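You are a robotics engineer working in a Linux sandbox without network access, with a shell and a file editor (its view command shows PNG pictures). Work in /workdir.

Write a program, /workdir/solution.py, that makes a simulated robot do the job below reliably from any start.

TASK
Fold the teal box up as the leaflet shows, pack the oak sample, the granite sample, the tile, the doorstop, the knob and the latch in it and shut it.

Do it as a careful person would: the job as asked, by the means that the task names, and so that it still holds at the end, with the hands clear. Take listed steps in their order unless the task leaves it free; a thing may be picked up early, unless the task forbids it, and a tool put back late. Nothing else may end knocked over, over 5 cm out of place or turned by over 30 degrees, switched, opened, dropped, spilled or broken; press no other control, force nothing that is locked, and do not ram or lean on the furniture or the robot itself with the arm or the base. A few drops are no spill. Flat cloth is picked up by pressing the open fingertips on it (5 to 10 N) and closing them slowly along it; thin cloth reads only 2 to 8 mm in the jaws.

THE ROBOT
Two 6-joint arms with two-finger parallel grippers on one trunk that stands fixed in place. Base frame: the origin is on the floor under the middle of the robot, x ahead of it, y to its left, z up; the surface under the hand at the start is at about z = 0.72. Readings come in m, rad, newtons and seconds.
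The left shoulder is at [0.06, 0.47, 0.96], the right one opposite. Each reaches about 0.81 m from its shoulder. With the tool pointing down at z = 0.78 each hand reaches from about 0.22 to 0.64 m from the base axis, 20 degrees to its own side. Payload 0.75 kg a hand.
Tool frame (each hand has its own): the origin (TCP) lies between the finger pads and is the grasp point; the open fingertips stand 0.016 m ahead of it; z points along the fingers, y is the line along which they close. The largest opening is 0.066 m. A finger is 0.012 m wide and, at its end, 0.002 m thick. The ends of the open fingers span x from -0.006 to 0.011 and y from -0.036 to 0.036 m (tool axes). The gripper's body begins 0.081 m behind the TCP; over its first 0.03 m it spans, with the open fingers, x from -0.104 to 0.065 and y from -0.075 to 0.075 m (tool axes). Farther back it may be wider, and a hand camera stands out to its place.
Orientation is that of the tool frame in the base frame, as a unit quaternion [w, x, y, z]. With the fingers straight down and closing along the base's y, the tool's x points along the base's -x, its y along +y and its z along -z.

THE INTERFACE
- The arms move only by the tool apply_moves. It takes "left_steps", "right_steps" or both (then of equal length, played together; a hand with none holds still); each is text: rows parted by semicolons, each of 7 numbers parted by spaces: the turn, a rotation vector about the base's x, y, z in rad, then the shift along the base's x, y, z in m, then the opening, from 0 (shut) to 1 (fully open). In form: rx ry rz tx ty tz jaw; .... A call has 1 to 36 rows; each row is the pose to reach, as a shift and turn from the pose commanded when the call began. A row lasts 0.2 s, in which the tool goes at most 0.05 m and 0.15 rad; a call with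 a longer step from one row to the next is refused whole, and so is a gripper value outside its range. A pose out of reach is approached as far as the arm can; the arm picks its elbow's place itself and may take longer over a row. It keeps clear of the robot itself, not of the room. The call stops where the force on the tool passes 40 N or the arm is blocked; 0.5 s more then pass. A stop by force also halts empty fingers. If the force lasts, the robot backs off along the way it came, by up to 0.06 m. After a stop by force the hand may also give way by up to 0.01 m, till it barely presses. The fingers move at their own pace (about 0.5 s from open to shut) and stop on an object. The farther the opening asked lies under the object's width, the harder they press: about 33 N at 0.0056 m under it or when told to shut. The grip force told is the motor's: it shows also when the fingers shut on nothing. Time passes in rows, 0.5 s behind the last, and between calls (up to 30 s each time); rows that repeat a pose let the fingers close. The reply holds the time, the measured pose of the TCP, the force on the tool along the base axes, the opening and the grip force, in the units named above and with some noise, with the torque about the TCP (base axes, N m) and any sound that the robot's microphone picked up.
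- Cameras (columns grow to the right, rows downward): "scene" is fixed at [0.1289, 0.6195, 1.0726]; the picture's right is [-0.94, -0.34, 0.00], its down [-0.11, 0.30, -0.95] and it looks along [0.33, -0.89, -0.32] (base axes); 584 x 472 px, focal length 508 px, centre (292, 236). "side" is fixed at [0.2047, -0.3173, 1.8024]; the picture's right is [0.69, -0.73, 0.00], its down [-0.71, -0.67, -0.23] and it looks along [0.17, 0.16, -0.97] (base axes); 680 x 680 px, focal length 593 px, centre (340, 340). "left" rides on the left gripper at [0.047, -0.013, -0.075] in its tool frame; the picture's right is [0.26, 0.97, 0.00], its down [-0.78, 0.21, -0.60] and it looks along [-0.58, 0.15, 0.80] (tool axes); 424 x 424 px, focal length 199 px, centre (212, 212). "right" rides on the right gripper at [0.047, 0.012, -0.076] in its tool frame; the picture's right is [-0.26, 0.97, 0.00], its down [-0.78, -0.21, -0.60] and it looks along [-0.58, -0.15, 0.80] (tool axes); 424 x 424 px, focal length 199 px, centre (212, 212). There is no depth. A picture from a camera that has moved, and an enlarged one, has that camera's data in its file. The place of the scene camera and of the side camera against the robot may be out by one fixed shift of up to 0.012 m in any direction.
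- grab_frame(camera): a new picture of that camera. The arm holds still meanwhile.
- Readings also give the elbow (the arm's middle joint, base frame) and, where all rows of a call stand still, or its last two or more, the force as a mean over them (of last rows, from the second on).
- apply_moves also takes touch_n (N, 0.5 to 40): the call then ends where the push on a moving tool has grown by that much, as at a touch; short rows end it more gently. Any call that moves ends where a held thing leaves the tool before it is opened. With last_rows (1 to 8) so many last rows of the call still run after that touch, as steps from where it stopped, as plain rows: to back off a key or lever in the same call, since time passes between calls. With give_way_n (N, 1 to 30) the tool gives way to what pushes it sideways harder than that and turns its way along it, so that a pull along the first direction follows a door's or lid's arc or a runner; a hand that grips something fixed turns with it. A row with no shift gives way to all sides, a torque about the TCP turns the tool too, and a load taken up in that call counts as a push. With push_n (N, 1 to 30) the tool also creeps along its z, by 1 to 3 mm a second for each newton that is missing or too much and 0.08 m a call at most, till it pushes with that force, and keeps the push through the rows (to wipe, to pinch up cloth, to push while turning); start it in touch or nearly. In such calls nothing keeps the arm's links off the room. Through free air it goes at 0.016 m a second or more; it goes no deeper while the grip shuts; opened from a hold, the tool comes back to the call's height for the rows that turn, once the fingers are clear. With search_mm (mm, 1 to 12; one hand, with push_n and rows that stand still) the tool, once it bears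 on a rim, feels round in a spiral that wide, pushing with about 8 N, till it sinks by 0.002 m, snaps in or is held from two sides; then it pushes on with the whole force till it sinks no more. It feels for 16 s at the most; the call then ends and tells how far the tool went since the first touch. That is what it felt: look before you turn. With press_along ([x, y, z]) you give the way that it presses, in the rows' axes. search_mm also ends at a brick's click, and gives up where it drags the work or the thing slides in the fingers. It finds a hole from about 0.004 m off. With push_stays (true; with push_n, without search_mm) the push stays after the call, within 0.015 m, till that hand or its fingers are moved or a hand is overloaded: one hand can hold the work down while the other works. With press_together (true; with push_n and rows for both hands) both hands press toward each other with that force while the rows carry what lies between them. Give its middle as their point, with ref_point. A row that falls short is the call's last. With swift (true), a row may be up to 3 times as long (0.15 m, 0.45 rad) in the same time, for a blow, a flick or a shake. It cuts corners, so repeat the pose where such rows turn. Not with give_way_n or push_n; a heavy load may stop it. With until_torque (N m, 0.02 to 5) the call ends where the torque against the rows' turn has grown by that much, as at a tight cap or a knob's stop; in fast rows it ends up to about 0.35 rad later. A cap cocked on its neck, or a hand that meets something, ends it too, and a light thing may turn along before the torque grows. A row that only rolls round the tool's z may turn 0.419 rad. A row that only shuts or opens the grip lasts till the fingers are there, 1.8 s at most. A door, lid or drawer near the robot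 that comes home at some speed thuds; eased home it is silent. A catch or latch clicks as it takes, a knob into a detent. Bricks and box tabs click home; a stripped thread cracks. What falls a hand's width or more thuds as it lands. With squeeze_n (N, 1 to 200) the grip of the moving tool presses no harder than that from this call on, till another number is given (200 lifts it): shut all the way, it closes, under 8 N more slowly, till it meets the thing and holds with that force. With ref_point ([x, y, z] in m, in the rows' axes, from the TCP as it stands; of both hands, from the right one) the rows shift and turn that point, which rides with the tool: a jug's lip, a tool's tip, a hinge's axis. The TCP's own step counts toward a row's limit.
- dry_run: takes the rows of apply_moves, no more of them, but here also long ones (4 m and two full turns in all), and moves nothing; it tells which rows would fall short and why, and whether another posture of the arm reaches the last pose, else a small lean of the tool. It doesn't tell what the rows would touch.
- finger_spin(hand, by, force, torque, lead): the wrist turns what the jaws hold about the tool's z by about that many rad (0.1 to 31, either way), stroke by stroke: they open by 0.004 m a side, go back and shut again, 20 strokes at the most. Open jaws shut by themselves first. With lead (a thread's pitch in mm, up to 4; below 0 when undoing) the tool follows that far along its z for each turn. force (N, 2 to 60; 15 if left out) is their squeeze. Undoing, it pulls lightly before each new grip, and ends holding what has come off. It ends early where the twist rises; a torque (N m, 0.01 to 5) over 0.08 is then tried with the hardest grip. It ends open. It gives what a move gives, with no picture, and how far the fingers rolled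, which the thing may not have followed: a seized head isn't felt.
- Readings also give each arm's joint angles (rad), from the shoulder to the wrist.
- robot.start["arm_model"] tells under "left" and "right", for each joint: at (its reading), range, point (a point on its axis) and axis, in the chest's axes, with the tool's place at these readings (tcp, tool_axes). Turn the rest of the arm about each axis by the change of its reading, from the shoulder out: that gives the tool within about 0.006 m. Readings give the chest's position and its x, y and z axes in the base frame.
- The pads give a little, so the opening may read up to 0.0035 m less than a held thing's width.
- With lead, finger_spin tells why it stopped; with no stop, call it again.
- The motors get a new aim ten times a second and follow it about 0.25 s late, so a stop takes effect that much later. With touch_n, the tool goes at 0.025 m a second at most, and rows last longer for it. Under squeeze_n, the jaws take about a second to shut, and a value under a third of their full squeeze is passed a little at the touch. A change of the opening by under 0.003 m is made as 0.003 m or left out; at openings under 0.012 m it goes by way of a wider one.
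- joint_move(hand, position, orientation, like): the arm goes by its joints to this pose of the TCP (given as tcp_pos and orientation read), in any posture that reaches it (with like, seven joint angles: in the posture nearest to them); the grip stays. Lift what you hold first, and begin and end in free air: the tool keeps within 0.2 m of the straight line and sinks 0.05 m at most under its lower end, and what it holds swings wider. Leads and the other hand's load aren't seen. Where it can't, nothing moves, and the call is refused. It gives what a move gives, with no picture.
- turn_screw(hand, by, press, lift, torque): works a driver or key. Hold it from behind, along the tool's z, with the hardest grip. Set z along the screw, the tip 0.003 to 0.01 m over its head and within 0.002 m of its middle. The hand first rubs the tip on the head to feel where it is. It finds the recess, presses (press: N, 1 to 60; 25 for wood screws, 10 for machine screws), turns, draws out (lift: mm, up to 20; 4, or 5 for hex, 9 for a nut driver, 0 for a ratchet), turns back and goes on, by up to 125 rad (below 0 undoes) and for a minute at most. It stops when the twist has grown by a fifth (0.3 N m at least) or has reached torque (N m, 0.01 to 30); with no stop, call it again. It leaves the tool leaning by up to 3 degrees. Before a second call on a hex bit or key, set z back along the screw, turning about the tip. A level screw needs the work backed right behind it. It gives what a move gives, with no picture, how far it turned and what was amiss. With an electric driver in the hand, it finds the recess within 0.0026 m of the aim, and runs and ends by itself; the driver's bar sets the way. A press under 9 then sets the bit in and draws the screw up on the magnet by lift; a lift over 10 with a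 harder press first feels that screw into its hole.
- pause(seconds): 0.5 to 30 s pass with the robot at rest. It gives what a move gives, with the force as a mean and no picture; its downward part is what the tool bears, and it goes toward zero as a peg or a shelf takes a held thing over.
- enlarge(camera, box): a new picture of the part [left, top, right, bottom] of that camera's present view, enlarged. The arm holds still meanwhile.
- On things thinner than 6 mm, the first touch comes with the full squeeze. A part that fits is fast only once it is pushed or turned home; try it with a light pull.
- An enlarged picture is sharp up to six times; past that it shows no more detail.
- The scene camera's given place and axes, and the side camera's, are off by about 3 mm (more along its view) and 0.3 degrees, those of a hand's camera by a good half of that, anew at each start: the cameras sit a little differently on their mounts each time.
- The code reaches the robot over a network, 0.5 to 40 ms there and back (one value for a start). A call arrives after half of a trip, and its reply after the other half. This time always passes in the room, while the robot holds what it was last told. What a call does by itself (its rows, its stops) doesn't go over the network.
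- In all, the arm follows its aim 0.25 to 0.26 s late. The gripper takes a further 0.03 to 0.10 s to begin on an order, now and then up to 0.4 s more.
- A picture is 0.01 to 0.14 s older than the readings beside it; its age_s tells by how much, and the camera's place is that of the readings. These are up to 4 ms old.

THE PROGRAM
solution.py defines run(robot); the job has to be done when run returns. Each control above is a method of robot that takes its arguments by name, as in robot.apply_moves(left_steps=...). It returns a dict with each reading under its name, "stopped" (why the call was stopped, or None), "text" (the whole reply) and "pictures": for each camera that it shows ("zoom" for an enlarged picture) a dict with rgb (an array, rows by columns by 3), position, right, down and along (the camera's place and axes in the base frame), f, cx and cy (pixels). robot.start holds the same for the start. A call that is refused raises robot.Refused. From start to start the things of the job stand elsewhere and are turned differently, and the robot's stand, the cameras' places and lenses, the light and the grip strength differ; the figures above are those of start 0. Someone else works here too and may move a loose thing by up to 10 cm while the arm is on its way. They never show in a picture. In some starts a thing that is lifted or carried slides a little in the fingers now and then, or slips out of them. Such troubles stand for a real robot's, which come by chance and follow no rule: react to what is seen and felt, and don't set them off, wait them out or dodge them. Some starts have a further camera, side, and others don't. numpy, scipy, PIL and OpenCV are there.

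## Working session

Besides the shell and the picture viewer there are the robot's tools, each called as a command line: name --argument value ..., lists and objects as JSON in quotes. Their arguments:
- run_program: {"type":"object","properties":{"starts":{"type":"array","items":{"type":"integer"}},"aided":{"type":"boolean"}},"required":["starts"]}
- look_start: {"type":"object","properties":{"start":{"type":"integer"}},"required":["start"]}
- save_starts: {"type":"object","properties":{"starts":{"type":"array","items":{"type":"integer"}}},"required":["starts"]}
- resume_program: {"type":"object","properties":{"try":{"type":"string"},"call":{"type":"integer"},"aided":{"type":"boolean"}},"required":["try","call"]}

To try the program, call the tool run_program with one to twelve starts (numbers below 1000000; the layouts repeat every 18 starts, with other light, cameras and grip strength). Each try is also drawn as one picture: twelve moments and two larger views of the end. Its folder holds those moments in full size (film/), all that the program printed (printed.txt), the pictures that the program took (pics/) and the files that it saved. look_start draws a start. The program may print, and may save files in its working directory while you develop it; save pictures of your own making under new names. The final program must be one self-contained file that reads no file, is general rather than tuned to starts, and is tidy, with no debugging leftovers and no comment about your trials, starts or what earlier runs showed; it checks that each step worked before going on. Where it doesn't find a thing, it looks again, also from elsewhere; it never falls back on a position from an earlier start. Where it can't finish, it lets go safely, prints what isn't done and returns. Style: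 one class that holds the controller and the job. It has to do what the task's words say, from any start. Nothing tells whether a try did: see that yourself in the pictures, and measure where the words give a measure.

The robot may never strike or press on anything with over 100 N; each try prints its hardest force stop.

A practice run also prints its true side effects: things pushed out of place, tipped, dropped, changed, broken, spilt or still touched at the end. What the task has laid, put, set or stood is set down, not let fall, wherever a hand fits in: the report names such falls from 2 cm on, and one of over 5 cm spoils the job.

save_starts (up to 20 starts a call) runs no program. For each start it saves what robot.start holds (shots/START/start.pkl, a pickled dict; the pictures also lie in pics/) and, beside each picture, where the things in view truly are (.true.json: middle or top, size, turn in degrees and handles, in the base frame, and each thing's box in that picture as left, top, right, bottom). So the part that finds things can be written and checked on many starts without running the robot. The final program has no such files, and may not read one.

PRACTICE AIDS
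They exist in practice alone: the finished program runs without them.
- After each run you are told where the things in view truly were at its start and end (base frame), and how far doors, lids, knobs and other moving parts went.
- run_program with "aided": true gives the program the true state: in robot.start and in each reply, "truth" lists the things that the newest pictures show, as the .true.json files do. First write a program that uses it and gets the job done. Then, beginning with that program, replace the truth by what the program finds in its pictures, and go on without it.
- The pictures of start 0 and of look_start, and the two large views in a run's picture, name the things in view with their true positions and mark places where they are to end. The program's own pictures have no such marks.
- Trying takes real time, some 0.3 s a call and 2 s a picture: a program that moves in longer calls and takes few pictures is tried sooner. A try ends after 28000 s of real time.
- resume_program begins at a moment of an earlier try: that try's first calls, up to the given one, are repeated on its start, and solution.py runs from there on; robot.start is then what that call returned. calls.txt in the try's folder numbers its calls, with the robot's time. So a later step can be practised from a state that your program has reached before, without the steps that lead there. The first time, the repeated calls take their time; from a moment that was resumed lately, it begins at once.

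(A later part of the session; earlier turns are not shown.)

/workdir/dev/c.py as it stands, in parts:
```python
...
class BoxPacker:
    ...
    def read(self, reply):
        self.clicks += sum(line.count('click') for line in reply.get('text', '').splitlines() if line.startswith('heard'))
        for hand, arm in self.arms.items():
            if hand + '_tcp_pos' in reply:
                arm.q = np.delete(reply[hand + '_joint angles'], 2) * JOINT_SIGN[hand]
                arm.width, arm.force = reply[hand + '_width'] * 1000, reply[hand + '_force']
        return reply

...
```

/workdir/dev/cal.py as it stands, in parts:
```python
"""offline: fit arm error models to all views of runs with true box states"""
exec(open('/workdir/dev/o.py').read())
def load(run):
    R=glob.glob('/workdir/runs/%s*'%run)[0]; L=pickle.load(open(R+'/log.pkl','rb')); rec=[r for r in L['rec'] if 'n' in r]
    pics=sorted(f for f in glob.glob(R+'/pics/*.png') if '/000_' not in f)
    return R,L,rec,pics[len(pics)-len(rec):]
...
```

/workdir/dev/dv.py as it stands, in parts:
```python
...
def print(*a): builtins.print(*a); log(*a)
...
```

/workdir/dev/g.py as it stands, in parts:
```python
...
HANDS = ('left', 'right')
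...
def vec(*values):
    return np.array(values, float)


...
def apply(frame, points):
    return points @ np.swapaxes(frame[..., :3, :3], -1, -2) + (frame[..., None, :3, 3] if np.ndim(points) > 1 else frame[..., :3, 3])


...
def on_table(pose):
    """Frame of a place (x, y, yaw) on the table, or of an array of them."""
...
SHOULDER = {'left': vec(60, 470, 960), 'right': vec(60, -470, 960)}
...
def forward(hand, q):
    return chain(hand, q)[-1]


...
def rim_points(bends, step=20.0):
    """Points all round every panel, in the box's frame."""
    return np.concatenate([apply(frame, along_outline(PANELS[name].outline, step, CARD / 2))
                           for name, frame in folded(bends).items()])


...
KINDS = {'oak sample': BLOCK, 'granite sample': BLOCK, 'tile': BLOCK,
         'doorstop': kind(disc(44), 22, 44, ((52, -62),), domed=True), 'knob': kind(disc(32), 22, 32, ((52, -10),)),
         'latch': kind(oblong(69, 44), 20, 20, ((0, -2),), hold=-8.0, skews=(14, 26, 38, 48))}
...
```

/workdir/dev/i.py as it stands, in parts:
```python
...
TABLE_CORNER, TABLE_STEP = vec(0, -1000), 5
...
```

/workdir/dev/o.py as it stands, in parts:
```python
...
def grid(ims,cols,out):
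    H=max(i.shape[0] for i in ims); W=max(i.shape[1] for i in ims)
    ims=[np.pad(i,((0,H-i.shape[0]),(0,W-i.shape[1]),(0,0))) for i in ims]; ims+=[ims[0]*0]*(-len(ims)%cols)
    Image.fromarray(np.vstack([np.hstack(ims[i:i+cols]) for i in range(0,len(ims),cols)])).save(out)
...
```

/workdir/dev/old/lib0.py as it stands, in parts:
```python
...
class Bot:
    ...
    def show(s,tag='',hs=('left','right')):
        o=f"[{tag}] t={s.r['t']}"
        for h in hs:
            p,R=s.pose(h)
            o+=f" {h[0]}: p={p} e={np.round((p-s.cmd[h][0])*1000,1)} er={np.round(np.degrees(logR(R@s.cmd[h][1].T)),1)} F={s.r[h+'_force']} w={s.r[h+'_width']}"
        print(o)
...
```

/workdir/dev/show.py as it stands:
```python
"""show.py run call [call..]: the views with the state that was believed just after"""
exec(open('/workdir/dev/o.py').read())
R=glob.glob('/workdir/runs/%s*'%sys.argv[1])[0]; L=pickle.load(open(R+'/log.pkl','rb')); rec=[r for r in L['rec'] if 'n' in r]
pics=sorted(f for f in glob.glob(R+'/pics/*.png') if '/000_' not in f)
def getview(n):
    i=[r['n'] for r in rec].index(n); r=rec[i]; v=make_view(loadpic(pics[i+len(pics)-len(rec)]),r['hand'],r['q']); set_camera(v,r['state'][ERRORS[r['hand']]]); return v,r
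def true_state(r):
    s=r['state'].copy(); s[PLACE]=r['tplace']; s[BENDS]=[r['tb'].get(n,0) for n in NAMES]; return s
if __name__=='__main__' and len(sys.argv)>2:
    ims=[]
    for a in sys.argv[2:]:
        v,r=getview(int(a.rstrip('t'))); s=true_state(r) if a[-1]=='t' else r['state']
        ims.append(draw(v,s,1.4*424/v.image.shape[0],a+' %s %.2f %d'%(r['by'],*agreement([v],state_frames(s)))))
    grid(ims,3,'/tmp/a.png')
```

View /workdir/runs/058_start1/film.png

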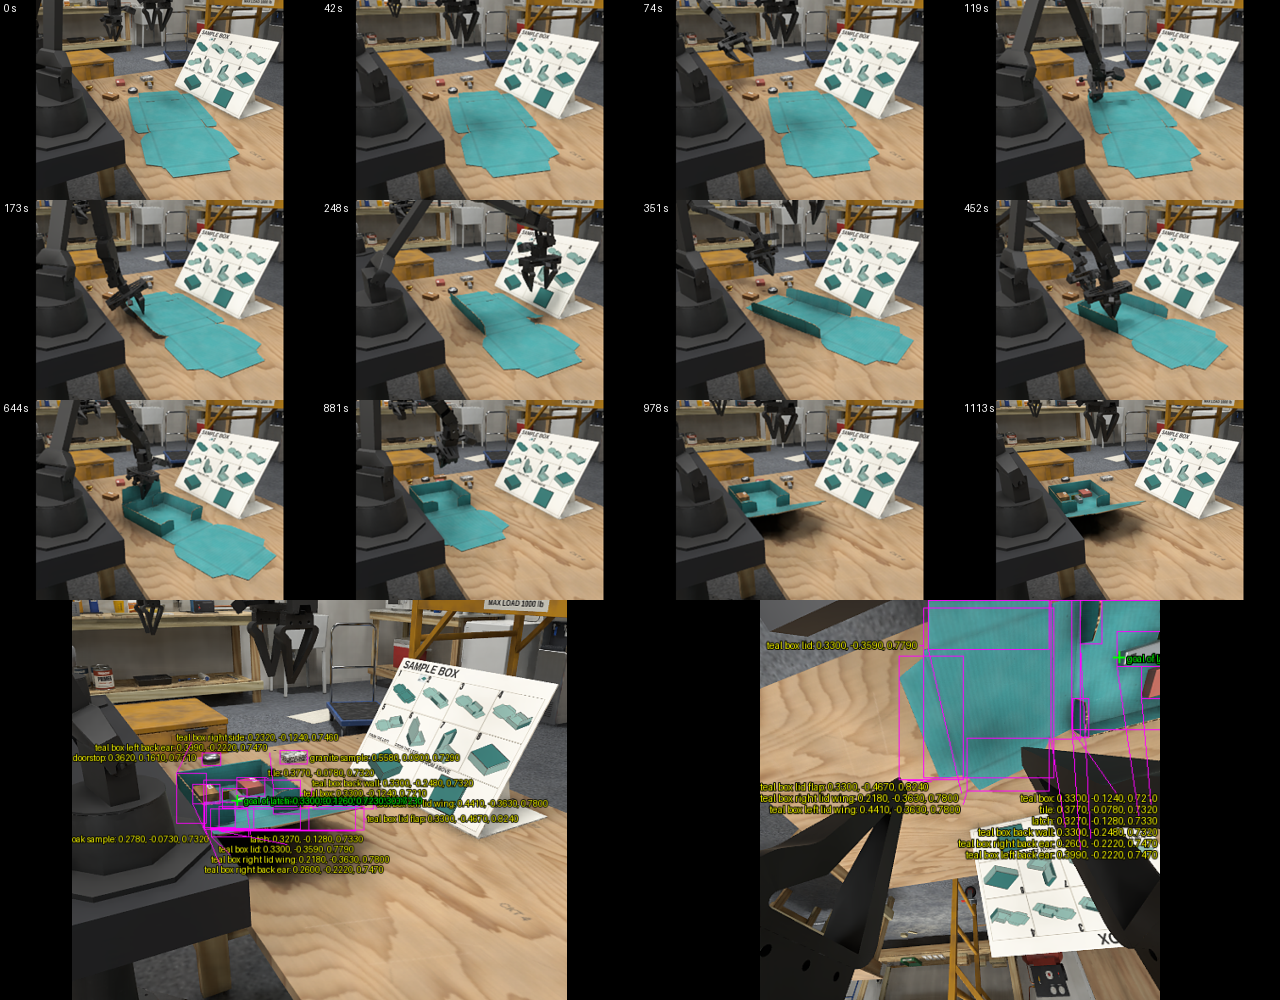

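```bash
cd /workdir/dev && cat o.py | head -20; cat > /tmp/k.py <<'E'
import sys; sys.argv=['x','058_start1']
exec(open('/workdir/dev/show.py').read())
print([ (r['n'],r['by'],r['hand']) for r in rec if r['n']>480])
for r in rec:
    if r['n'] in (326,500,587,588): print(r['n'],{k:np.round(v) for k,v in r['tt'].items()}, np.round(forward(r['hand'],r['q']),2))
ims=[getview(n)[0].image for n in (326,500,[r['n'] for r in rec if r['by']=='spot'][-1])]
sc=cv2.imread('/workdir/runs/058_start3/film/'+sorted(__import__('os').listdir('/workdir/runs/058_start3/film'))[0])
out=np.hstack([cv2.resize(i,None,fx=1.3,fy=1.3) for i in ims])[...,::-1]
cv2.imwrite('/tmp/a.png',out); print(sc.shape)
cv2.imwrite('/tmp/b.png',cv2.resize(sc[280:440,60:330],None,fx=4,fy=4,interpolation=cv2.INTER_CUBIC))
E
python3 /tmp/k.py
```

```text
import json,glob,sys,os,time,pickle
from PIL import Image
for f_ in('g.py','v.py','w.py','i.py'):
    if os.path.exists('/workdir/dev/'+f_): exec(compile(open('/workdir/dev/'+f_).read(),f_,'exec'))
np.set_printoptions(precision=1,suppress=True,linewidth=200)
def loadpic(f):
    j=json.load(open(f[:-4]+'.json')); j['rgb']=np.array(Image.open(f).convert('RGB')); return j
def grid(ims,cols,out):
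    H=max(i.shape[0] for i in ims); W=max(i.shape[1] for i in ims)
    ims=[np.pad(i,((0,H-i.shape[0]),(0,W-i.shape[1]),(0,0))) for i in ims]; ims+=[ims[0]*0]*(-len(ims)%cols)
    Image.fromarray(np.vstack([np.hstack(ims[i:i+cols]) for i in range(0,len(ims),cols)])).save(out)
def draw(view,state,k=1.5,text=''):
    im=cv2.resize(np.clip(view.image,0,255).astype('u1'),None,fx=k,fy=k,interpolation=cv2.INTER_CUBIC)
    set_camera(view,state[ERRORS[view.hand]]); e=teal_edges(view,state_frames(state))
    if len(e.points):
        o,t=edge_offsets(view,e,2)
        for u,oo,tt,ol in zip(e.pixels,o,t,e.outline): cv2.circle(im,tuple(np.round((u+.5)*k-.5).astype(int)),1,((255,255,0) if ol else (255,255,255)) if tt and abs(oo)<1 else (255,0,0),-1)
    cv2.putText(im,text,(3,14),0,.5,(255,255,0),1)
    return im
[(489, 'glance', 'left'), (500, 'spot', 'right'), (515, 'survey', 'right'), (516, 'close_up', 'left'), (519, 'look_for_things', 'left'), (521, 'look_for_things', 'left'), (523, 'look_for_things', 'left'), (525, 'look_for_things', 'left'), (527, 'look_for_things', 'left'), (530, 'look_for_things', 'right'), (532, 'look_for_things', 'right'), (534, 'look_for_things', 'right'), (537, 'look_for_things', 'left'), (539, 'look_for_things', 'left'), (541, 'look_for_things', 'left'), (543, 'look_for_things', 'left'), (546, 'look_for_things', 'right'), (550, 'spot', 'left'), (560, 'glance', 'left'), (571, 'spot', 'right'), (579, 'glance', 'right'), (588, 'spot', 'right'), (593, 'survey', 'right'), (594, 'close_up', 'left'), (597, 'look_for_things', 'left'), (599, 'look_for_things', 'left'), (601, 'look_for_things', 'left'), (603, 'look_for_things', 'left'), (605, 'look_for_things', 'left'), (608, 'look_for_things', 'right'), (610, 'look_for_things', 'right'), (612, 'look_for_things',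 'right'), (615, 'look_for_things', 'left'), (617, 'look_for_things', 'left'), (619, 'look_for_things', 'left'), (621, 'look_for_things', 'left'), (624, 'look_for_things', 'right')]
326 {'oak sample': array([311., -78., 119.]), 'granite sample': array([558.,  80.,   3.]), 'tile': array([ 412.,   80., -104.]), 'doorstop': array([423., -55.,  -2.]), 'knob': array([254.,  62., -50.]), 'latch': array([524., -24.,  71.])} [[ -1.    0.   -0.  253. ]
 [  0.    1.    0.   65.3]
 [  0.    0.   -1.  791.6]
 [  0.    0.    0.    1. ]]
500 {'oak sample': array([277., -73.,  89.]), 'granite sample': array([558.,  80.,   3.]), 'tile': array([ 412.,   80., -104.]), 'doorstop': array([ 362.,  161., -102.]), 'knob': array([280., 159., -49.]), 'latch': array([524., -24.,  71.])} [[  0.2   1.    0.1 286.3]
 [  0.8  -0.2   0.5 164.4]
 [  0.5  -0.   -0.9 796.1]
 [  0.    0.    0.    1. ]]
588 {'oak sample': array([278., -73.,  89.]), 'granite sample': array([558.,  80.,   3.]), 'tile': array([377., -78.,  90.]), 'doorstop': array([ 362.,  161., -102.]), 'knob': array([-132.,  919., -141.]), 'latch': array([ 327., -128.,   90.])} [[ -0.4  -0.8   0.4 379.6]
 [ -0.5   0.5   0.7 162.3]
 [ -0.8   0.   -0.7 792.5]
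 [  0.    0.    0.    1. ]]
(400, 640, 3)[ WARN:0@0.346] global loadsave.cpp:1063 imwrite_ Unsupported depth image for selected encoder is fallbacked to CV_8U.
```

View /tmp/a.png

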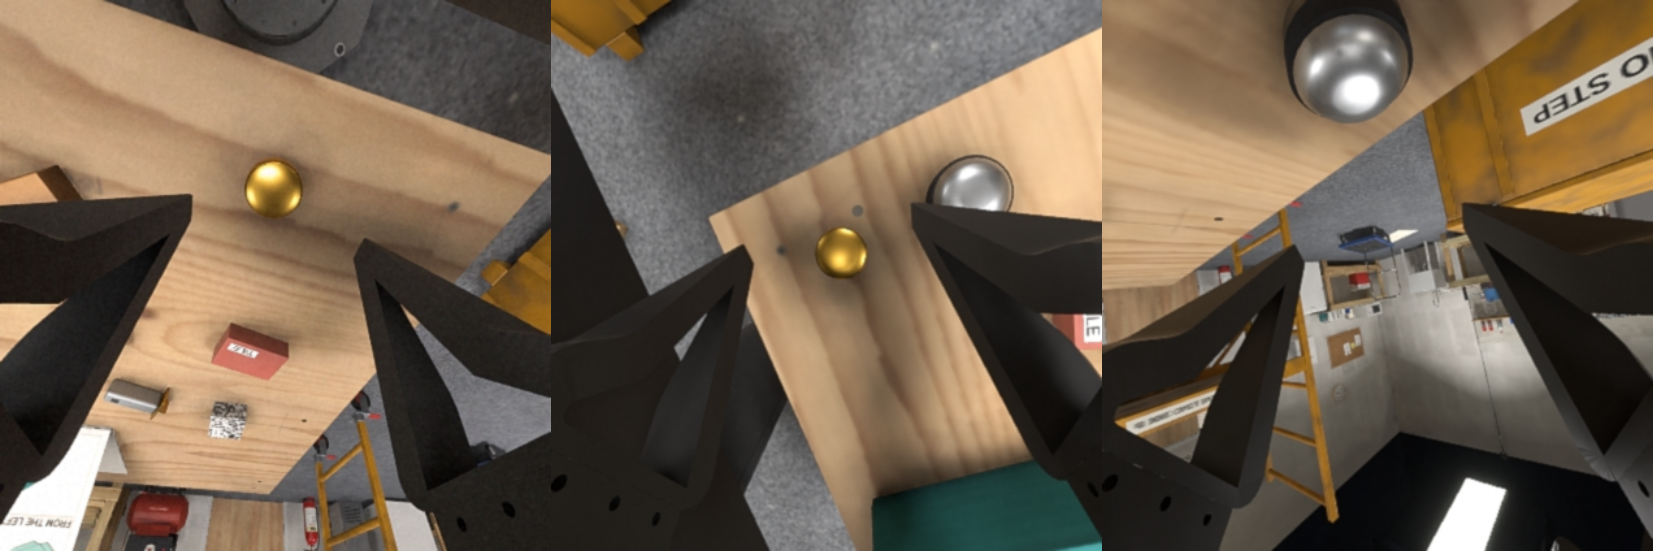

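View /tmp/b.png

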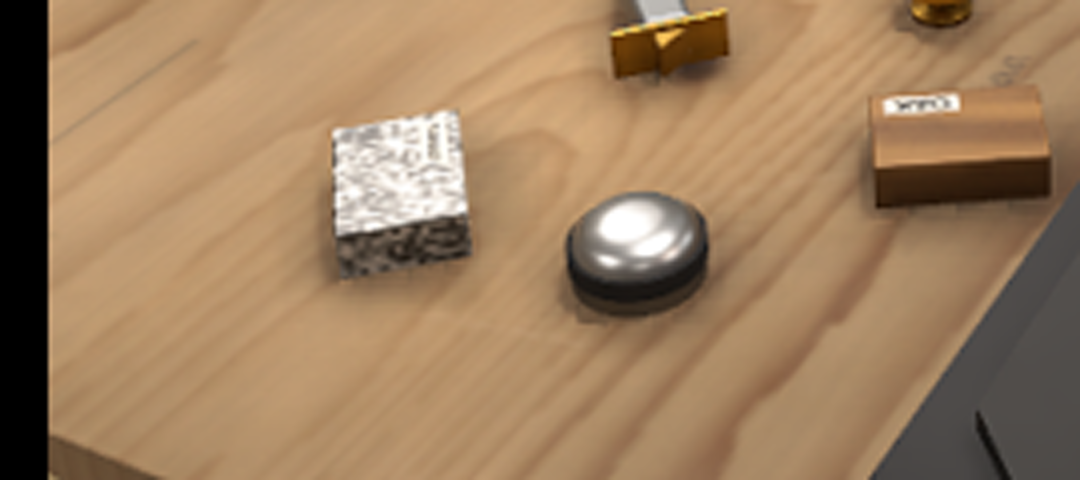

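```bash
cd /workdir/dev && cat old/e28.py; cat old/e29.py; cat ../runs/042*/printed.txt | cut -c1-200 | tail -30
```

```text
class X(Dev):
    def on_lid(s,back,lid,at,angle,width=0):
        T=crease('lid',{'back':back})@turn('y',-lid)@shift(at,0,-CARD/2-2)
        return facing(shift(0,T[1,3],T[2,3])@turn('z',-90),angle,0,off=-width/2)
    def tuck_path(s):
        p=facing(crease('tuck',s.bends),15,20); h=crease('tuck',{'back':24})
        return [p@shift(z=-45),p]+[facing(h,a,20) for a in sweep(15,126)]
    def bend(s,name,path,back):
        s.approach('right',path,36); s.move('right',path[1],step=15,settle=True); s.jaws('right',0); s.note('grip')
        s.move('right',path[2:],twist=7); s.note('over'); s.wait(20)
        s.move('right',back,twist=7); s.jaws('right',26); s.move('right',back[-1]@shift(z=-45)); s.look()
    def keys(s):
        return [(8,0,215,50,0),(8,0,165,50,0),(25,0,165,50,0),(50,0,165,55,0),(70,0,165,60,0),(90,0,165,65,0),(90,20,165,65,0),(90,35,165,65,0),(90,50,165,65,0),(90,60,165,65,0),(90,66,165,66,0),(90,66,160,66,60),(90,68,160,110,60),(90,70,160,120,60),(90,70,160,120,42),(90,76,160,120,42),(90,80,160,115,42),(90,85,160,95,42),(90,90,160,85,42)]
def run(robot):
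    b=X(robot); b.begin({'front ear-': 89.6, 'side-': 88.7, 'back ear-': 90.0, 'front ear+': 89.6, 'side+': 88.7, 'back ear+': 89.9, 'front': 89.5, 'rim': 81.1, 'inner': 97.9, 'back': 21.4, 'tuck': -9.1, 'lid': -3.8, 'wing-': 83.3, 'wing+': 83.2})
    b.things={}
    keys=b.keys()
    path=[b.on_lid(*k) for k in keys]
    b.make_room([('right',path),('right',b.tuck_path())])
    b.bend('tuck',b.tuck_path(),[facing(crease('tuck',{'back':24}),a,20) for a in sweep(120,75)])
    b.approach('right',path,0)
    for k,f in list(zip(keys,path))[1:]:
        b.arms['right'].jaw=k[4]
        ok=b.move('right',f,step=15,twist=5); b.note(str(k))
        if k[1] in(50,70,80): b.snap(P=(0,0,60),half=170)
        if not ok: break
    b.move('right',path[-1],push=6); b.note('press'); b.wait(10); b.note('held')
    b.move('right',shift(z=80)@path[-1],push=0); b.look(); b.wait(20); b.look(); b.snap(P=(0,0,60),half=170); b.snap('side'); b.end()
class X(Dev):
    def fork(s,lid,at,lean,width,off=0):
        T=crease('lid',{'back':90})@turn('y',-lid)@shift(at,0,-CARD/2-off)
        return facing(shift(0,T[1,3],T[2,3])@turn('z',-90),lid+lean,0,off=-width/2)
def run(robot):
    b=X(robot); b.begin({'front ear-': 89.6, 'side-': 88.7, 'back ear-': 90.0, 'front ear+': 89.6, 'side+': 88.7, 'back ear+': 89.9, 'front': 89.5, 'rim': 81.1, 'inner': 97.9, 'back': 90.5, 'tuck': 60.2, 'lid': 66.2, 'wing-': 86.9, 'wing+': 86.9})
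    b.things={}
    keys=[(66,182,35,45,40),(67,182,35,45,1),(69,149,35,45,1),(75,149,35,45,1),(81,149,35,45,1),(82,152,20,45,1),(86,160,0,45,1),(90,165,-5,45,1)]
    path=[b.fork(*k) for k in keys]
    b.approach('right',path,45)
    for k,f in list(zip(keys,path))[1:]:
        ok=b.move('right',f,step=10,twist=4,settle=k==keys[1]); b.note(str(k))
        if k[0] in(81,): b.snap(P=(0,50,60),half=120)
        if not ok: break
    b.move('right',path[-1],push=6); b.note('press'); b.wait(10); b.note('held')
    b.move('right',shift(z=80)@path[-1],push=0); b.look(); b.wait(20); b.look(); b.snap(P=(0,0,60),half=170); b.snap('side'); b.end()
place [ 320. -120.    0.] room 28 (here -28)
[look] w19.7 e[ 0 -0 2] F[ 0 -0 -4] box[-3 4 -0 -2 0] {}
[grip] w1.9 e[-0 1 -1] F[ 1 -2 1] box[-0 1 -0 0 0] {back 19.7, tuck 14.0, lid -1.3}
[over] w1.9 e[-0 -0 0] F[-3 -4 2] box[-0 1 -0 0 0] {back 23.2, tuck 124.5, lid 1.5}
[look] w25.9 e[-2 2 -2] F[ 1 0 -3] box[-0 2 -0 0 0] {back 21.4, tuck 74.3, lid -1.0}
[(8, 0, 165, 50, 0)] w0.0 e[1 1 0] F[ 1 -1 2] box[ 0 0 -0 0 0] {}
[(25, 0, 165, 50, 0)] w0.0 e[-1 1 -0] F[ 4 -1 -4] box[ 0 0 -0 0 0] {back 32.2, lid 0.6}
[(50, 0, 165, 55, 0)] w0.0 e[-3 0 -4] F[-1 -1 -4] box[ 0 0 -0 0 0] {back 49.8, lid 4.6}
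[(70, 0, 165, 60, 0)] w0.0 e[-4 1 -3] F[-0 -1 -3] box[ 0 0 -0 0 0] {back 65.1, lid 8.1}
[(90, 0, 165, 65, 0)] w0.0 e[-4 0 -1] F[-4 -3 -1] box[ 0 0 -0 0 0] {back 82.4, lid 9.6}
[(90, 20, 165, 65, 0)] w0.0 e[-4 -0 -3] F[-3 -4 1] box[ 0 0 -0 0 0] {back 90.5, lid 19.1}
[(90, 35, 165, 65, 0)] w0.0 e[-4 -2 -2] F[-2 -5 1] box[ 0 0 -0 0 0] {lid 33.8}
[(90, 50, 165, 65, 0)] w0.0 e[-4 -1 -2] F[-3 -4 2] box[ 0 0 -0 0 0] {lid 48.8, wing+ 85.5}
[(90, 60, 165, 65, 0)] w0.0 e[-4 -2 -2] F[-3 -4 1] box[ 0 0 -0 0 0] {lid 58.8, wing+ 86.6}
[(90, 66, 165, 66, 0)] w0.0 e[-3 -1 -1] F[-3 -4 2] box[ 0 0 -0 0 0] {lid 64.9}
[(90, 66, 160, 66, 60)] w59.7 e[-4 -1 -2] F[-3 -5 1] box[ 0 0 -0 0 0] {}
[(90, 68, 160, 110, 60)] w59.7 e[-4 1 -1] F[-3 -7 1] box[ 0 0 -0 0 0] {tuck 76.4, lid 66.9}
[(90, 70, 160, 120, 60)] w59.7 e[-4 2 -1] F[ -4 -10  1] box[ 0 0 -0 0 0] {tuck 74.5, lid 68.8}
[STOP stopped in row 1 (right hand): the held thing left the tool; the commanded pose is now the measured ] w41.8 e[-3 5 6] F[0 3 0] box[ 0 0 -0 0 0] {tuck 94.5, lid 66.9}
[(90, 70, 160, 120, 42)] w41.8 e[0 0 0] F[0 3 0] box[ 0 0 -0 0 0] {}
[press] w41.8 e[-4 2 9] F[3 5 1] box[ 0 0 -0 0 0] {tuck 47.2, lid 85.5, wing- 87.6}
[held] w41.6 e[-4 2 9] F[1 4 0] box[ 0 0 -0 0 0] {tuck 48.3}
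[look] w41.6 e[-0 4 8] F[-0 -0 -3] box[ 0 0 -0 0 0] {tuck 60.1, lid 68.2}
[look] w41.6 e[ 1 6 15] F[ 2 2 -2] box[ 0 0 -0 0 0] {lid 66.2}
END  {'front ear-': 89.6, 'side-': 89.0, 'back ear-': 90.0, 'front ear+': 89.6, 'side+': 89.0, 'back ear+': 90.0, 'front': 89.5, 'rim': 81.2, 'inner': 97.9, 'back': 90.5, 'tuck': 60.2, 'lid': 66.2, 'w
```

```bash
cd /workdir/dev && ./fl 058_start3 "685 bend" "734 swing" 170 | grep -v glance; ./fl 058_start3 "218 turn" "270 start" 170 | grep -v glance | tail -24; cat dry; cat fake.py
```

```text
== 685 bend_wing w+
692 r move w34.0 e[1 0 -1] F[-6 3 2] box[9 0 0 0] 
693 r jaws 0 w4.0 e[1 1 1] F[-7 1 4] box[9 0 0 0] lid -1
695 r move w5.8 e[4 -2 1] F[1 0 1] box[-3 8 5 9] back 24 w+ 139 tuck -17
696 r wait w6.3 e[2 -2 -2] F[1 1 -1] box[-10 6 5 8] lid -3
697 r move w2.2 e[-2 2 -3] F[-5 2 1] box[-15 -3 4 0] lid -5 w+ 93 tuck -8
698 r jaws 26 w26.2 e[2 -1 -0] F[-3 2 2] box[-15 -3 4 0] back 22 w+ 83
699 r move w26.2 e[0 -2 -1] F[0 0 -3] box[-15 -3 4 0] 
703 survey at[323 -33 14] by[-24 -7 4] err[-9.4 -1.5 -0.2] agree[0.94 0.95] rim 81/90 fe- 86/90 inner 98/90 be- 95/91 be+ 98/90 tuck -3/-8
685 bend_wing w+ w4.0 (703 err[-9 -1 -0] rim 81/90 inner 98/90 be+ 98/90 a[0.94 0.95]) | back 22 w+ 83 tuck -8
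== 703 bend_wing w-
709 r move w34.0 e[0 0 -0] F[2 -1 -5] box[8 1 0 0] 
710 r jaws 0 w3.0 e[-1 1 0] F[1 -2 -0] box[8 1 0 0] back 20 lid -1
711 r move w5.6 e[-4 2 -1] F[-6 1 2] box[24 9 -5 7] back 26 w- 140 lid -2 tuck -18
712 r wait w5.8 e[-2 2 -1] F[-2 0 0] box[29 7 -6 6] 
713 r move w2.2 e[2 -1 -0] F[-3 2 1] box[28 -6 -3 0] back 23 w- 93 lid -4 tuck -9
714 r jaws 26 w26.2 e[3 -2 -0] F[-3 2 2] box[28 -6 -3 0] w- 84
715 r move w26.2 e[-1 0 -1] F[-1 0 -4] box[28 -6 -3 0] 
719 survey at[345 -34 10] by[21 1 -4] err[-7.6 0.5 -0.9] agree[0.99 0.98] rim 81/90 fe- 86/90 inner 98/90 back 17/22 be- 95/91 w- 87/84 lid 3/-4 be+ 98/90
703 bend_wing w- w3.0 (719 err[-8 0 -1] rim 81/90 inner 98/90 be+ 98/90 a[0.99 0.98]) | w- 84
== 719 bend_tuck 
724 r move w34.0 e[0 0 -1] F[1 -1 2] box[7 0 1 0] 
725 r jaws 0 w2.1 e[0 -1 -1] F[0 -2 3] box[7 0 1 0] back 20 lid -2 tuck 14
726 r move w1.9 e[0 -1 -1] F[-4 -4 2] box[7 0 1 0] back 22 lid 1 tuck 125
727 r wait w1.9 e[1 0 -1] F[-1 -2 2] box[7 0 1 0] 
728 r move w1.9 e[0 -1 -0] F[5 1 -2] box[7 0 1 0] tuck 75
729 r jaws 26 w26.0 e[-1 -1 -0] F[4 2 -2] box[7 0 1 0] lid -1
730 r move w26.0 e[-1 1 -1] F[0 1 -2] box[7 0 1 0] 
734 survey at[345 -33 10] by[-1 1 -0] err[-8.4 -0.4 -0.7] agree[0.98 0.98] rim 81/90 fe- 86/90 inner 98/90 s- 93/89 back 18/22 be- 94/91 w- 87/84 lid 3/-1 be+ 98/90
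719 bend_tuck  w2.1 (734 err[-8 0 -1] rim 81/90 inner 98/90 be+ 98/90 a[0.98 0.98]) | tuck 75
== 734 swing_lid 
226 r move w1.9 e[1 3 0] F[0 0 2] box[10 5 1 0] 
227 r jaws 22 w22.1 e[1 2 -0] F[1 0 2] box[10 5 1 0] 
228 r move w22.1 e[-2 0 0] F[-1 0 -4] box[10 5 1 0] 
232 survey at[380 -237 1] by[0 3 1] err[-9.9 -1.5 0.1] agree[0.99 0.99] be- 94/91
237 l move w0.0 e[1 -1 1] F[2 -2 4] box[10 1 0 0] 
238 l move w0.0 e[2 -5 9] F[-4 8 18] box[12 -2 0 0] 
244 r move w23.7 e[0 2 0] F[-3 -3 0] box[9 -1 0 0] 
245 r jaws 0 w1.9 e[0 3 -1] F[-9 -7 2] box[9 -1 0 0] 
246 r move w1.9 e[0 -1 -0] F[-5 -2 2] box[15 -1 2 0] fe+ 156
247 r wait w1.9 e[1 -2 -1] F[-3 -2 3] box[15 -1 2 0] 
248 r move w1.9 e[-2 0 -0] F[-4 -3 -0] box[16 -1 2 0] fe+ 89
249 r jaws 16 w16.1 e[-2 0 -1] F[-5 -5 2] box[16 -1 2 0] 
250 r move w16.1 e[0 -1 1] F[0 -1 -3] box[16 -1 2 0] 
257 r move w24.0 e[-2 0 1] F[2 0 -3] box[15 1 1 0] 
258 r jaws 0 w2.1 e[1 -1 2] F[2 0 0] box[12 0 0 0] s+ 78 be+ -1
259 r move w1.9 e[0 -1 1] F[-5 -2 1] box[10 -1 0 0] s+ 75 be+ 157
260 r wait w1.9 e[0 -1 -0] F[-2 -1 3] box[10 -1 0 0] 
261 r move w1.9 e[2 -1 1] F[6 2 -2] box[12 -1 0 0] be+ 90
262 r jaws 16 w16.1 e[2 -1 1] F[5 2 -3] box[12 -1 0 0] 
263 r move w16.1 e[0 -1 0] F[1 1 -2] box[12 -1 0 0] 
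264 l move w0.0 e[-1 0 0] F[-1 0 -4] box[11 2 0 0] 
270 survey at[385 -238 2] by[1 1 0] err[-10.0 -1.5 0.2] agree[0.99 0.99] be- 94/91 be+ 94/90
218 turn_ears fe+,be+ w1.9 >[380 -240 0] (232 err[-10 -2 0]  a[0.99 0.99]) w1.9 w2.1 (270 err[-10 -1 0]  a[0.99 0.99]) | fe+ 89 s+ 76 be+ 90
== 270 start_front 
#!/bin/bash
cd /workdir/dev; export OMP_NUM_THREADS=1 OPENBLAS_NUM_THREADS=1; (python3 fake.py 0 1 2 3 4 5 6 7 8 > /tmp/f1 2>&1 &  python3 fake.py 9 10 11 12 13 14 15 16 17 >/tmp/f2 2>&1; wait); cat /tmp/f1 /tmp/f2 | grep -v "^The box" | tr -d "'" > /tmp/dry.txt
python3 - <<'PY'
import re
for l in open('/tmp/dry.txt'):
    w=l.split()
    print(w[0],'slides',len(re.findall(r'\[\d+,',l)),' '.join(x for x in re.findall(r'\S*[!{]\S*|\S+ (?:FETCH|LONG)\S*|FAIL.*|calls.*|.*Error.*',l))[:260])
PY
"""kinematic stand-in with perfect sight: checks the planning on all layouts"""
import traceback,sys,pickle,numpy as np,time,json,glob
exec(compile(''.join(open('/workdir/dev/'+f).read() for f in 'g.py v.py w.py i.py c.py l.py j.py p.py s.py'.split()),'all','exec'))
np.set_printoptions(precision=0,suppress=True,linewidth=200)
LAY=pickle.load(open('/workdir/dev/layouts.pkl','rb'))
def nearest(postures, like):
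    postures = like + (postures - like + np.pi) % (2 * np.pi) - np.pi
    far = np.abs(postures - like).sum(-1, keepdims=True)
    return np.where(far[0] <= far[1], postures[0], postures[1])
class Fake:
    Refused=ZeroDivisionError
    def __init__(s,st):
        s.start=pickle.load(open(f'/workdir/shots/{st}/start.pkl','rb')); s.r=dict(s.start); s.n=0; s.rows=0; s.limit=set()
        s.T={h:forward(h,np.delete(s.r[h+'_joint angles'],2)*JOINT_SIGN[h])@inverse(TIPS) for h in HANDS}; s.r['stopped']=None; s.r['text']=''
    def set(s,h,T):
        q=nearest(backward(h,T@TIPS),np.delete(s.r[h+'_joint angles'],2)*JOINT_SIGN[h]); s.r[h+'_joint angles']=np.insert(q*JOINT_SIGN[h],2,0); s.T[h]=T
        for j in np.flatnonzero((q<JOINT_LOW)|(q>JOINT_HIGH)): s.limit.add(h[0]+str(j+1)+':'+[x.name for x in traceback.extract_stack() if x.filename=='all'][-3])
    def apply_moves(s,**k):
        s.n+=1
        for h in HANDS:
            if h+'_steps' in k:
                T0=s.T[h]
                for row in k[h+'_steps'].split(';'):
                    s.rows+=1; v=np.array(row.split(),float); T=spin(v[:3])@T0; T[:3,3]=T0[:3,3]+v[3:6]*1e3; s.set(h,T); s.r[h+'_width']=max(v[6]*.0659,.058)
        return dict(s.r)
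    def joint_move(s,hand,position,orientation,like):
        T=np.eye(4); T[:3,:3]=Rotation.from_quat(np.roll(orientation,-1)).as_matrix(); T[:3,3]=np.array(position)*1e3; s.r[hand+'_joint angles']=like; s.set(hand,T); return dict(s.r)
    def pause(s,**k): return dict(s.r)
class Dry(BoxPacker):
    def get_ready(s):
        L=LAY[s.st%18]; s.place=L['place'].copy(); s.things={n:p.copy() for n,p in L['things'].items()}; s.leaflet=on_table(L['leaflet']); s.table=L['table']; s.clicks=2; s.log=[]
        for h in HANDS: s.park(h)
    def survey(s,expected=None):
        s.bends.update(expected or {}); s.watch('left'); s.overlook('right',apply(s.box,vec(0,-50,0)))
    def glance(s,*a,**k): pass
    def settle(s,h): pass
    def jaws(s,h,w,**k): return super().jaws(h,w,**k) if k.get('squeeze')==7 else min(super().jaws(h,w,**k),9)
    def grip(s,*a,**k): pass
    def lead(s,h,q): return 0
    def spot(s,h,n): return s.things[n]
    def look_for_things(s): pass
    def approach(s,hand,path,width,frame=None,rolls=ROLLS):
        r=s.room(hand,(s.box if frame is None else frame)@np.array(path),rolls)
        if frame is None: s.least=min(s.least,r)
        super().approach(hand,path,width,frame,rolls)
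    def move_thing(s,p):
        s.log.append('%s:%s%s%s l%d/%d k%d'%(p.name[:3],p.hand[0],'' if s.in_tray(p.goal) else ' FETCH',' LONG'*(p.width==60),np.degrees(np.arccos(-p.take[2,2])).round(),np.degrees(np.arccos(-p.put[2,2])).round(),p.skew*(not KINDS[p.name].round))); super().move_thing(p)
    def perform(s,a,args,b):
        s.least=99; p=s.place.copy(); s.robot.limit=set()
        try: a(*args)
        except Slip as e: print(s.st,s.log,'FAIL',a.__name__,args,e,'room',round(s.least),s.place); raise SystemExit
        s.survey(b)
        if a.__name__!='pack' or np.any(p!=s.place): s.log.append(a.__name__[:4]+a.__name__.split('_')[-1][:1].upper()*('_' in a.__name__)+(''.join(x[0]+x[-1] for x in args[:1]))+('[%d,%d,%d]'%tuple(s.place*(.1,.1,1)) if np.any(p!=s.place) else '')+('!%d'%s.least if s.least<8 else '')+(str(s.robot.limit) if s.robot.limit else ''))
for st in map(int,sys.argv[1:]):
    t=time.time(); f=Fake(st); d=Dry(f); d.st=st; d.least=99
    try: d.work(); print(st,' '.join(d.log),'| calls',f.n,'rows',f.rows,'%.0fs'%(time.time()-t))
    except SystemExit: pass
```

```bash
cd /workdir/dev && python3 - <<'E'
import re
for l in open('/tmp/dry.txt'):
    i=l.find('rollI'); print(l.split()[0], l[i:l.find('| calls')][:330])
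E
python3 - <<'E'
import pickle,numpy as np,cv2
exec(open('/workdir/dev/o.py').read())
LAY=pickle.load(open('/workdir/dev/layouts.pkl','rb'))
ims=[]
for k in range(18):
    L=LAY[k]; t=L['table']; im=np.where(t[...,None]>0,np.array([200,170,130],'u1'),np.array([60,60,60],'u1')).astype('u1')
    im=cv2.resize(im,None,fx=2,fy=2)
    P=lambda p:tuple(int(v) for v in (np.array(p[:2])-TABLE_CORNER)/2.5)
    for p in apply(on_table(L['place']),rim_points({},8)): cv2.circle(im,P(p),1,(0,128,128),-1)
    for n,p in L['things'].items(): cv2.circle(im,P(p),int(KINDS[n].radius/2.5),{'knob':(255,220,0),'doorstop':(230,230,230),'latch':(90,90,200)}.get(n,(160,40,40)),-1)
    F=on_table(L['leaflet']); cv2.line(im,P(apply(F,vec(0,-215,0))),P(apply(F,vec(0,215,0))),(255,255,255),2)
    for h in HANDS: cv2.circle(im,P(SHOULDER[h]),230,(0,0,0),1)
    im=np.ascontiguousarray(im[80:620,40:320][::-1]); cv2.putText(im,str(k),(5,20),0,.7,(255,255,0),2); ims.append(cv2.resize(im,None,fx=.6,fy=.6,interpolation=cv2.INTER_AREA))
grid(ims,9,'/tmp/a.png')
E
```

```text
0 rollI[34,-10,-8] starB oak:l l0/0 k0 kno:r l20/20 k0 gra:l l20/20 k0 til:l l30/30 k0 doo:l l20/20 k0 pack[35,-2,8] lat:l l30/30 k-48 bendWw+ bendWw- bendT swinL[35,-8,24] 
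1 rollI[33,-12,0] starB oak:l l0/0 k0 kno:r l40/40 k0 lat:r l20/20 k0 gra:l l20/20 k0 doo:r l40/30 k0 til:l FETCH l0/0 k0 til:l l10/10 k0 pack[35,-2,8] bendWw+ bendWw- bendT swinL[35,-8,24] 
2 rollI[39,-8,-8] starB[39,-10,-8] oak:l l0/0 k0 doo:r l20/20 k0 lat:l l30/30 k0 gra:l l0/0 k0 pack[34,-4,8]!5 kno:l l10/10 k0 til:l l10/10 k0 bendWw+[40,-20,0] bendWw- bendT swinL 
3 rollI[34,-10,-8] starB gra:l l0/0 k0 kno:l l30/30 k0 lat:l l20/20 k0 oak:l l20/20 k0 doo:l l20/20 k0 pack[35,-2,8] til:l l10/10 k14 bendWw+ bendWw- bendT swinL[35,-8,24] 
4 rollI[33,-8,0] starB gra:l l0/0 k0 til:l l10/10 k0 kno:l l20/20 k0 lat:l l10/10 k0 doo:r l40/30 k0 oak:r l30/20 k-14 pack[34,-4,8] bendWw+[39,-20,0]!5 bendWw- bendT swinL 
5 rollI[34,-10,-8] starB oak:l l0/0 k0 kno:l l30/30 k0 lat:l l20/20 k0 til:l l20/20 k0 doo:l l20/20 k0 pack[35,-2,8] gra:l l20/20 k-26 bendWw+ bendWw- bendT swinL[34,-10,8] 
6 rollI[34,-10,-8] starB gra:l l0/0 k0 doo:r l30/30 k0 kno:l l30/30 k0 til:l l20/20 k0 lat:l l20/20 k0 oak:l l20/20 k0 pack[35,-2,8] bendWw+ bendWw- bendT swinL[35,-8,24] 
7 rollI[30,-14,0] starB doo:r l20/20 k0 lat:l l30/30 k0 kno:r l40/40 k0 oak:l l20/20 k0 gra:l l0/0 k0 pack[35,-2,8] til:r l30/20 k14 bendWw+ bendWw- bendT swinL[35,-8,24] 
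8 rollI[36,-10,0] starB gra:l l0/0 k0 kno:l l30/30 k0 lat:l l20/20 k0 til:l l20/20 k0 doo:l l30/30 k0 pack[36,-2,8] oak:l l10/10 k0 bendWw+[36,-14,8] bendWw- bendT swinL 
9 rollI[34,-10,-8] starB til:l l0/0 k0 kno:l l30/30 k0 oak:l l20/20 k0 gra:r l30/20 k0 doo:l l20/20 k0 pack[35,-2,8] lat:l l40/30 k-14 bendWw+ bendWw- bendT swinL[35,-8,24] 
10 rollI[31,-14,8] starB doo:r l20/20 k0 oak:l l20/20 k0 gra:l l0/0 k0 pack[34,-4,8] kno:l l10/10 k0 til:l l10/10 k0 lat:l l50/30 k-48 bendWw+ bendWw- bendT swinL[34,-10,8] 
11 rollI[34,-10,-8] starB oak:l l0/0 k0 kno:l l30/30 k0 lat:l l20/20 k0 doo:r l30/30 k0 til:l l20/20 k0 gra:r l30/20 k-26 pack[35,-2,8] bendWw+ bendWw- bendT swinL[35,-8,24] 
12 rollI[32,-14,8] starB doo:r l20/20 k0 lat:l l30/30 k0 gra:l l20/20 k0 kno:l l10/10 k0 pack[35,-2,8] oak:r l30/20 k0 til:l l30/10 k26 bendWw+ bendWw- bendT swinL[34,-8,24] 
13 rollI[34,-10,-8] starB oak:l l0/0 k0 doo:r l20/20 k0 kno:l l30/30 k0 gra:l l20/20 k0 lat:l l30/30 k0 til:l l10/10 k0 pack[35,-2,8] bendWw+ bendWw- bendT swinL[35,-8,24] 
14 rollI[33,-12,0] starB oak:l l0/0 k0 doo:r l20/20 k0 gra:l l20/20 k0 lat:l l30/30 k0 kno:l l30/30 k0 til:l l40/30 k-26 pack[35,-2,8] bendWw+ bendWw- bendT swinL[35,-8,24] 
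15 rollI[33,-12,0] starB gra:l l0/0 k0 doo:r l20/20 k0 lat:l l20/20 k0 kno:r l40/40 k0 til:l l20/20 k0 oak:l l30/30 k14 pack[35,-2,8] bendWw+ bendWw- bendT swinL[35,-8,24] 
16 rollI[30,-14,0] starB kno:r l10/10 k0 doo:r l30/30 k0 lat:l l30/30 k0 oak:l l20/20 k0 til:l l20/20 k0 pack[35,-2,8] gra:l l30/10 k0 bendWw+ bendWw- bendT swinL[35,-8,24] 
17 rollI[39,-8,0] starB oak:l l0/0 k0 gra:l l20/20 k0 lat:l l30/30 k0 doo:l l20/20 k0 pack[39,2,0] til:l l0/0 k0 kno:l l30/30 k0 bendWw+ bendWw- bendT swinL[40,-14,8] 
```

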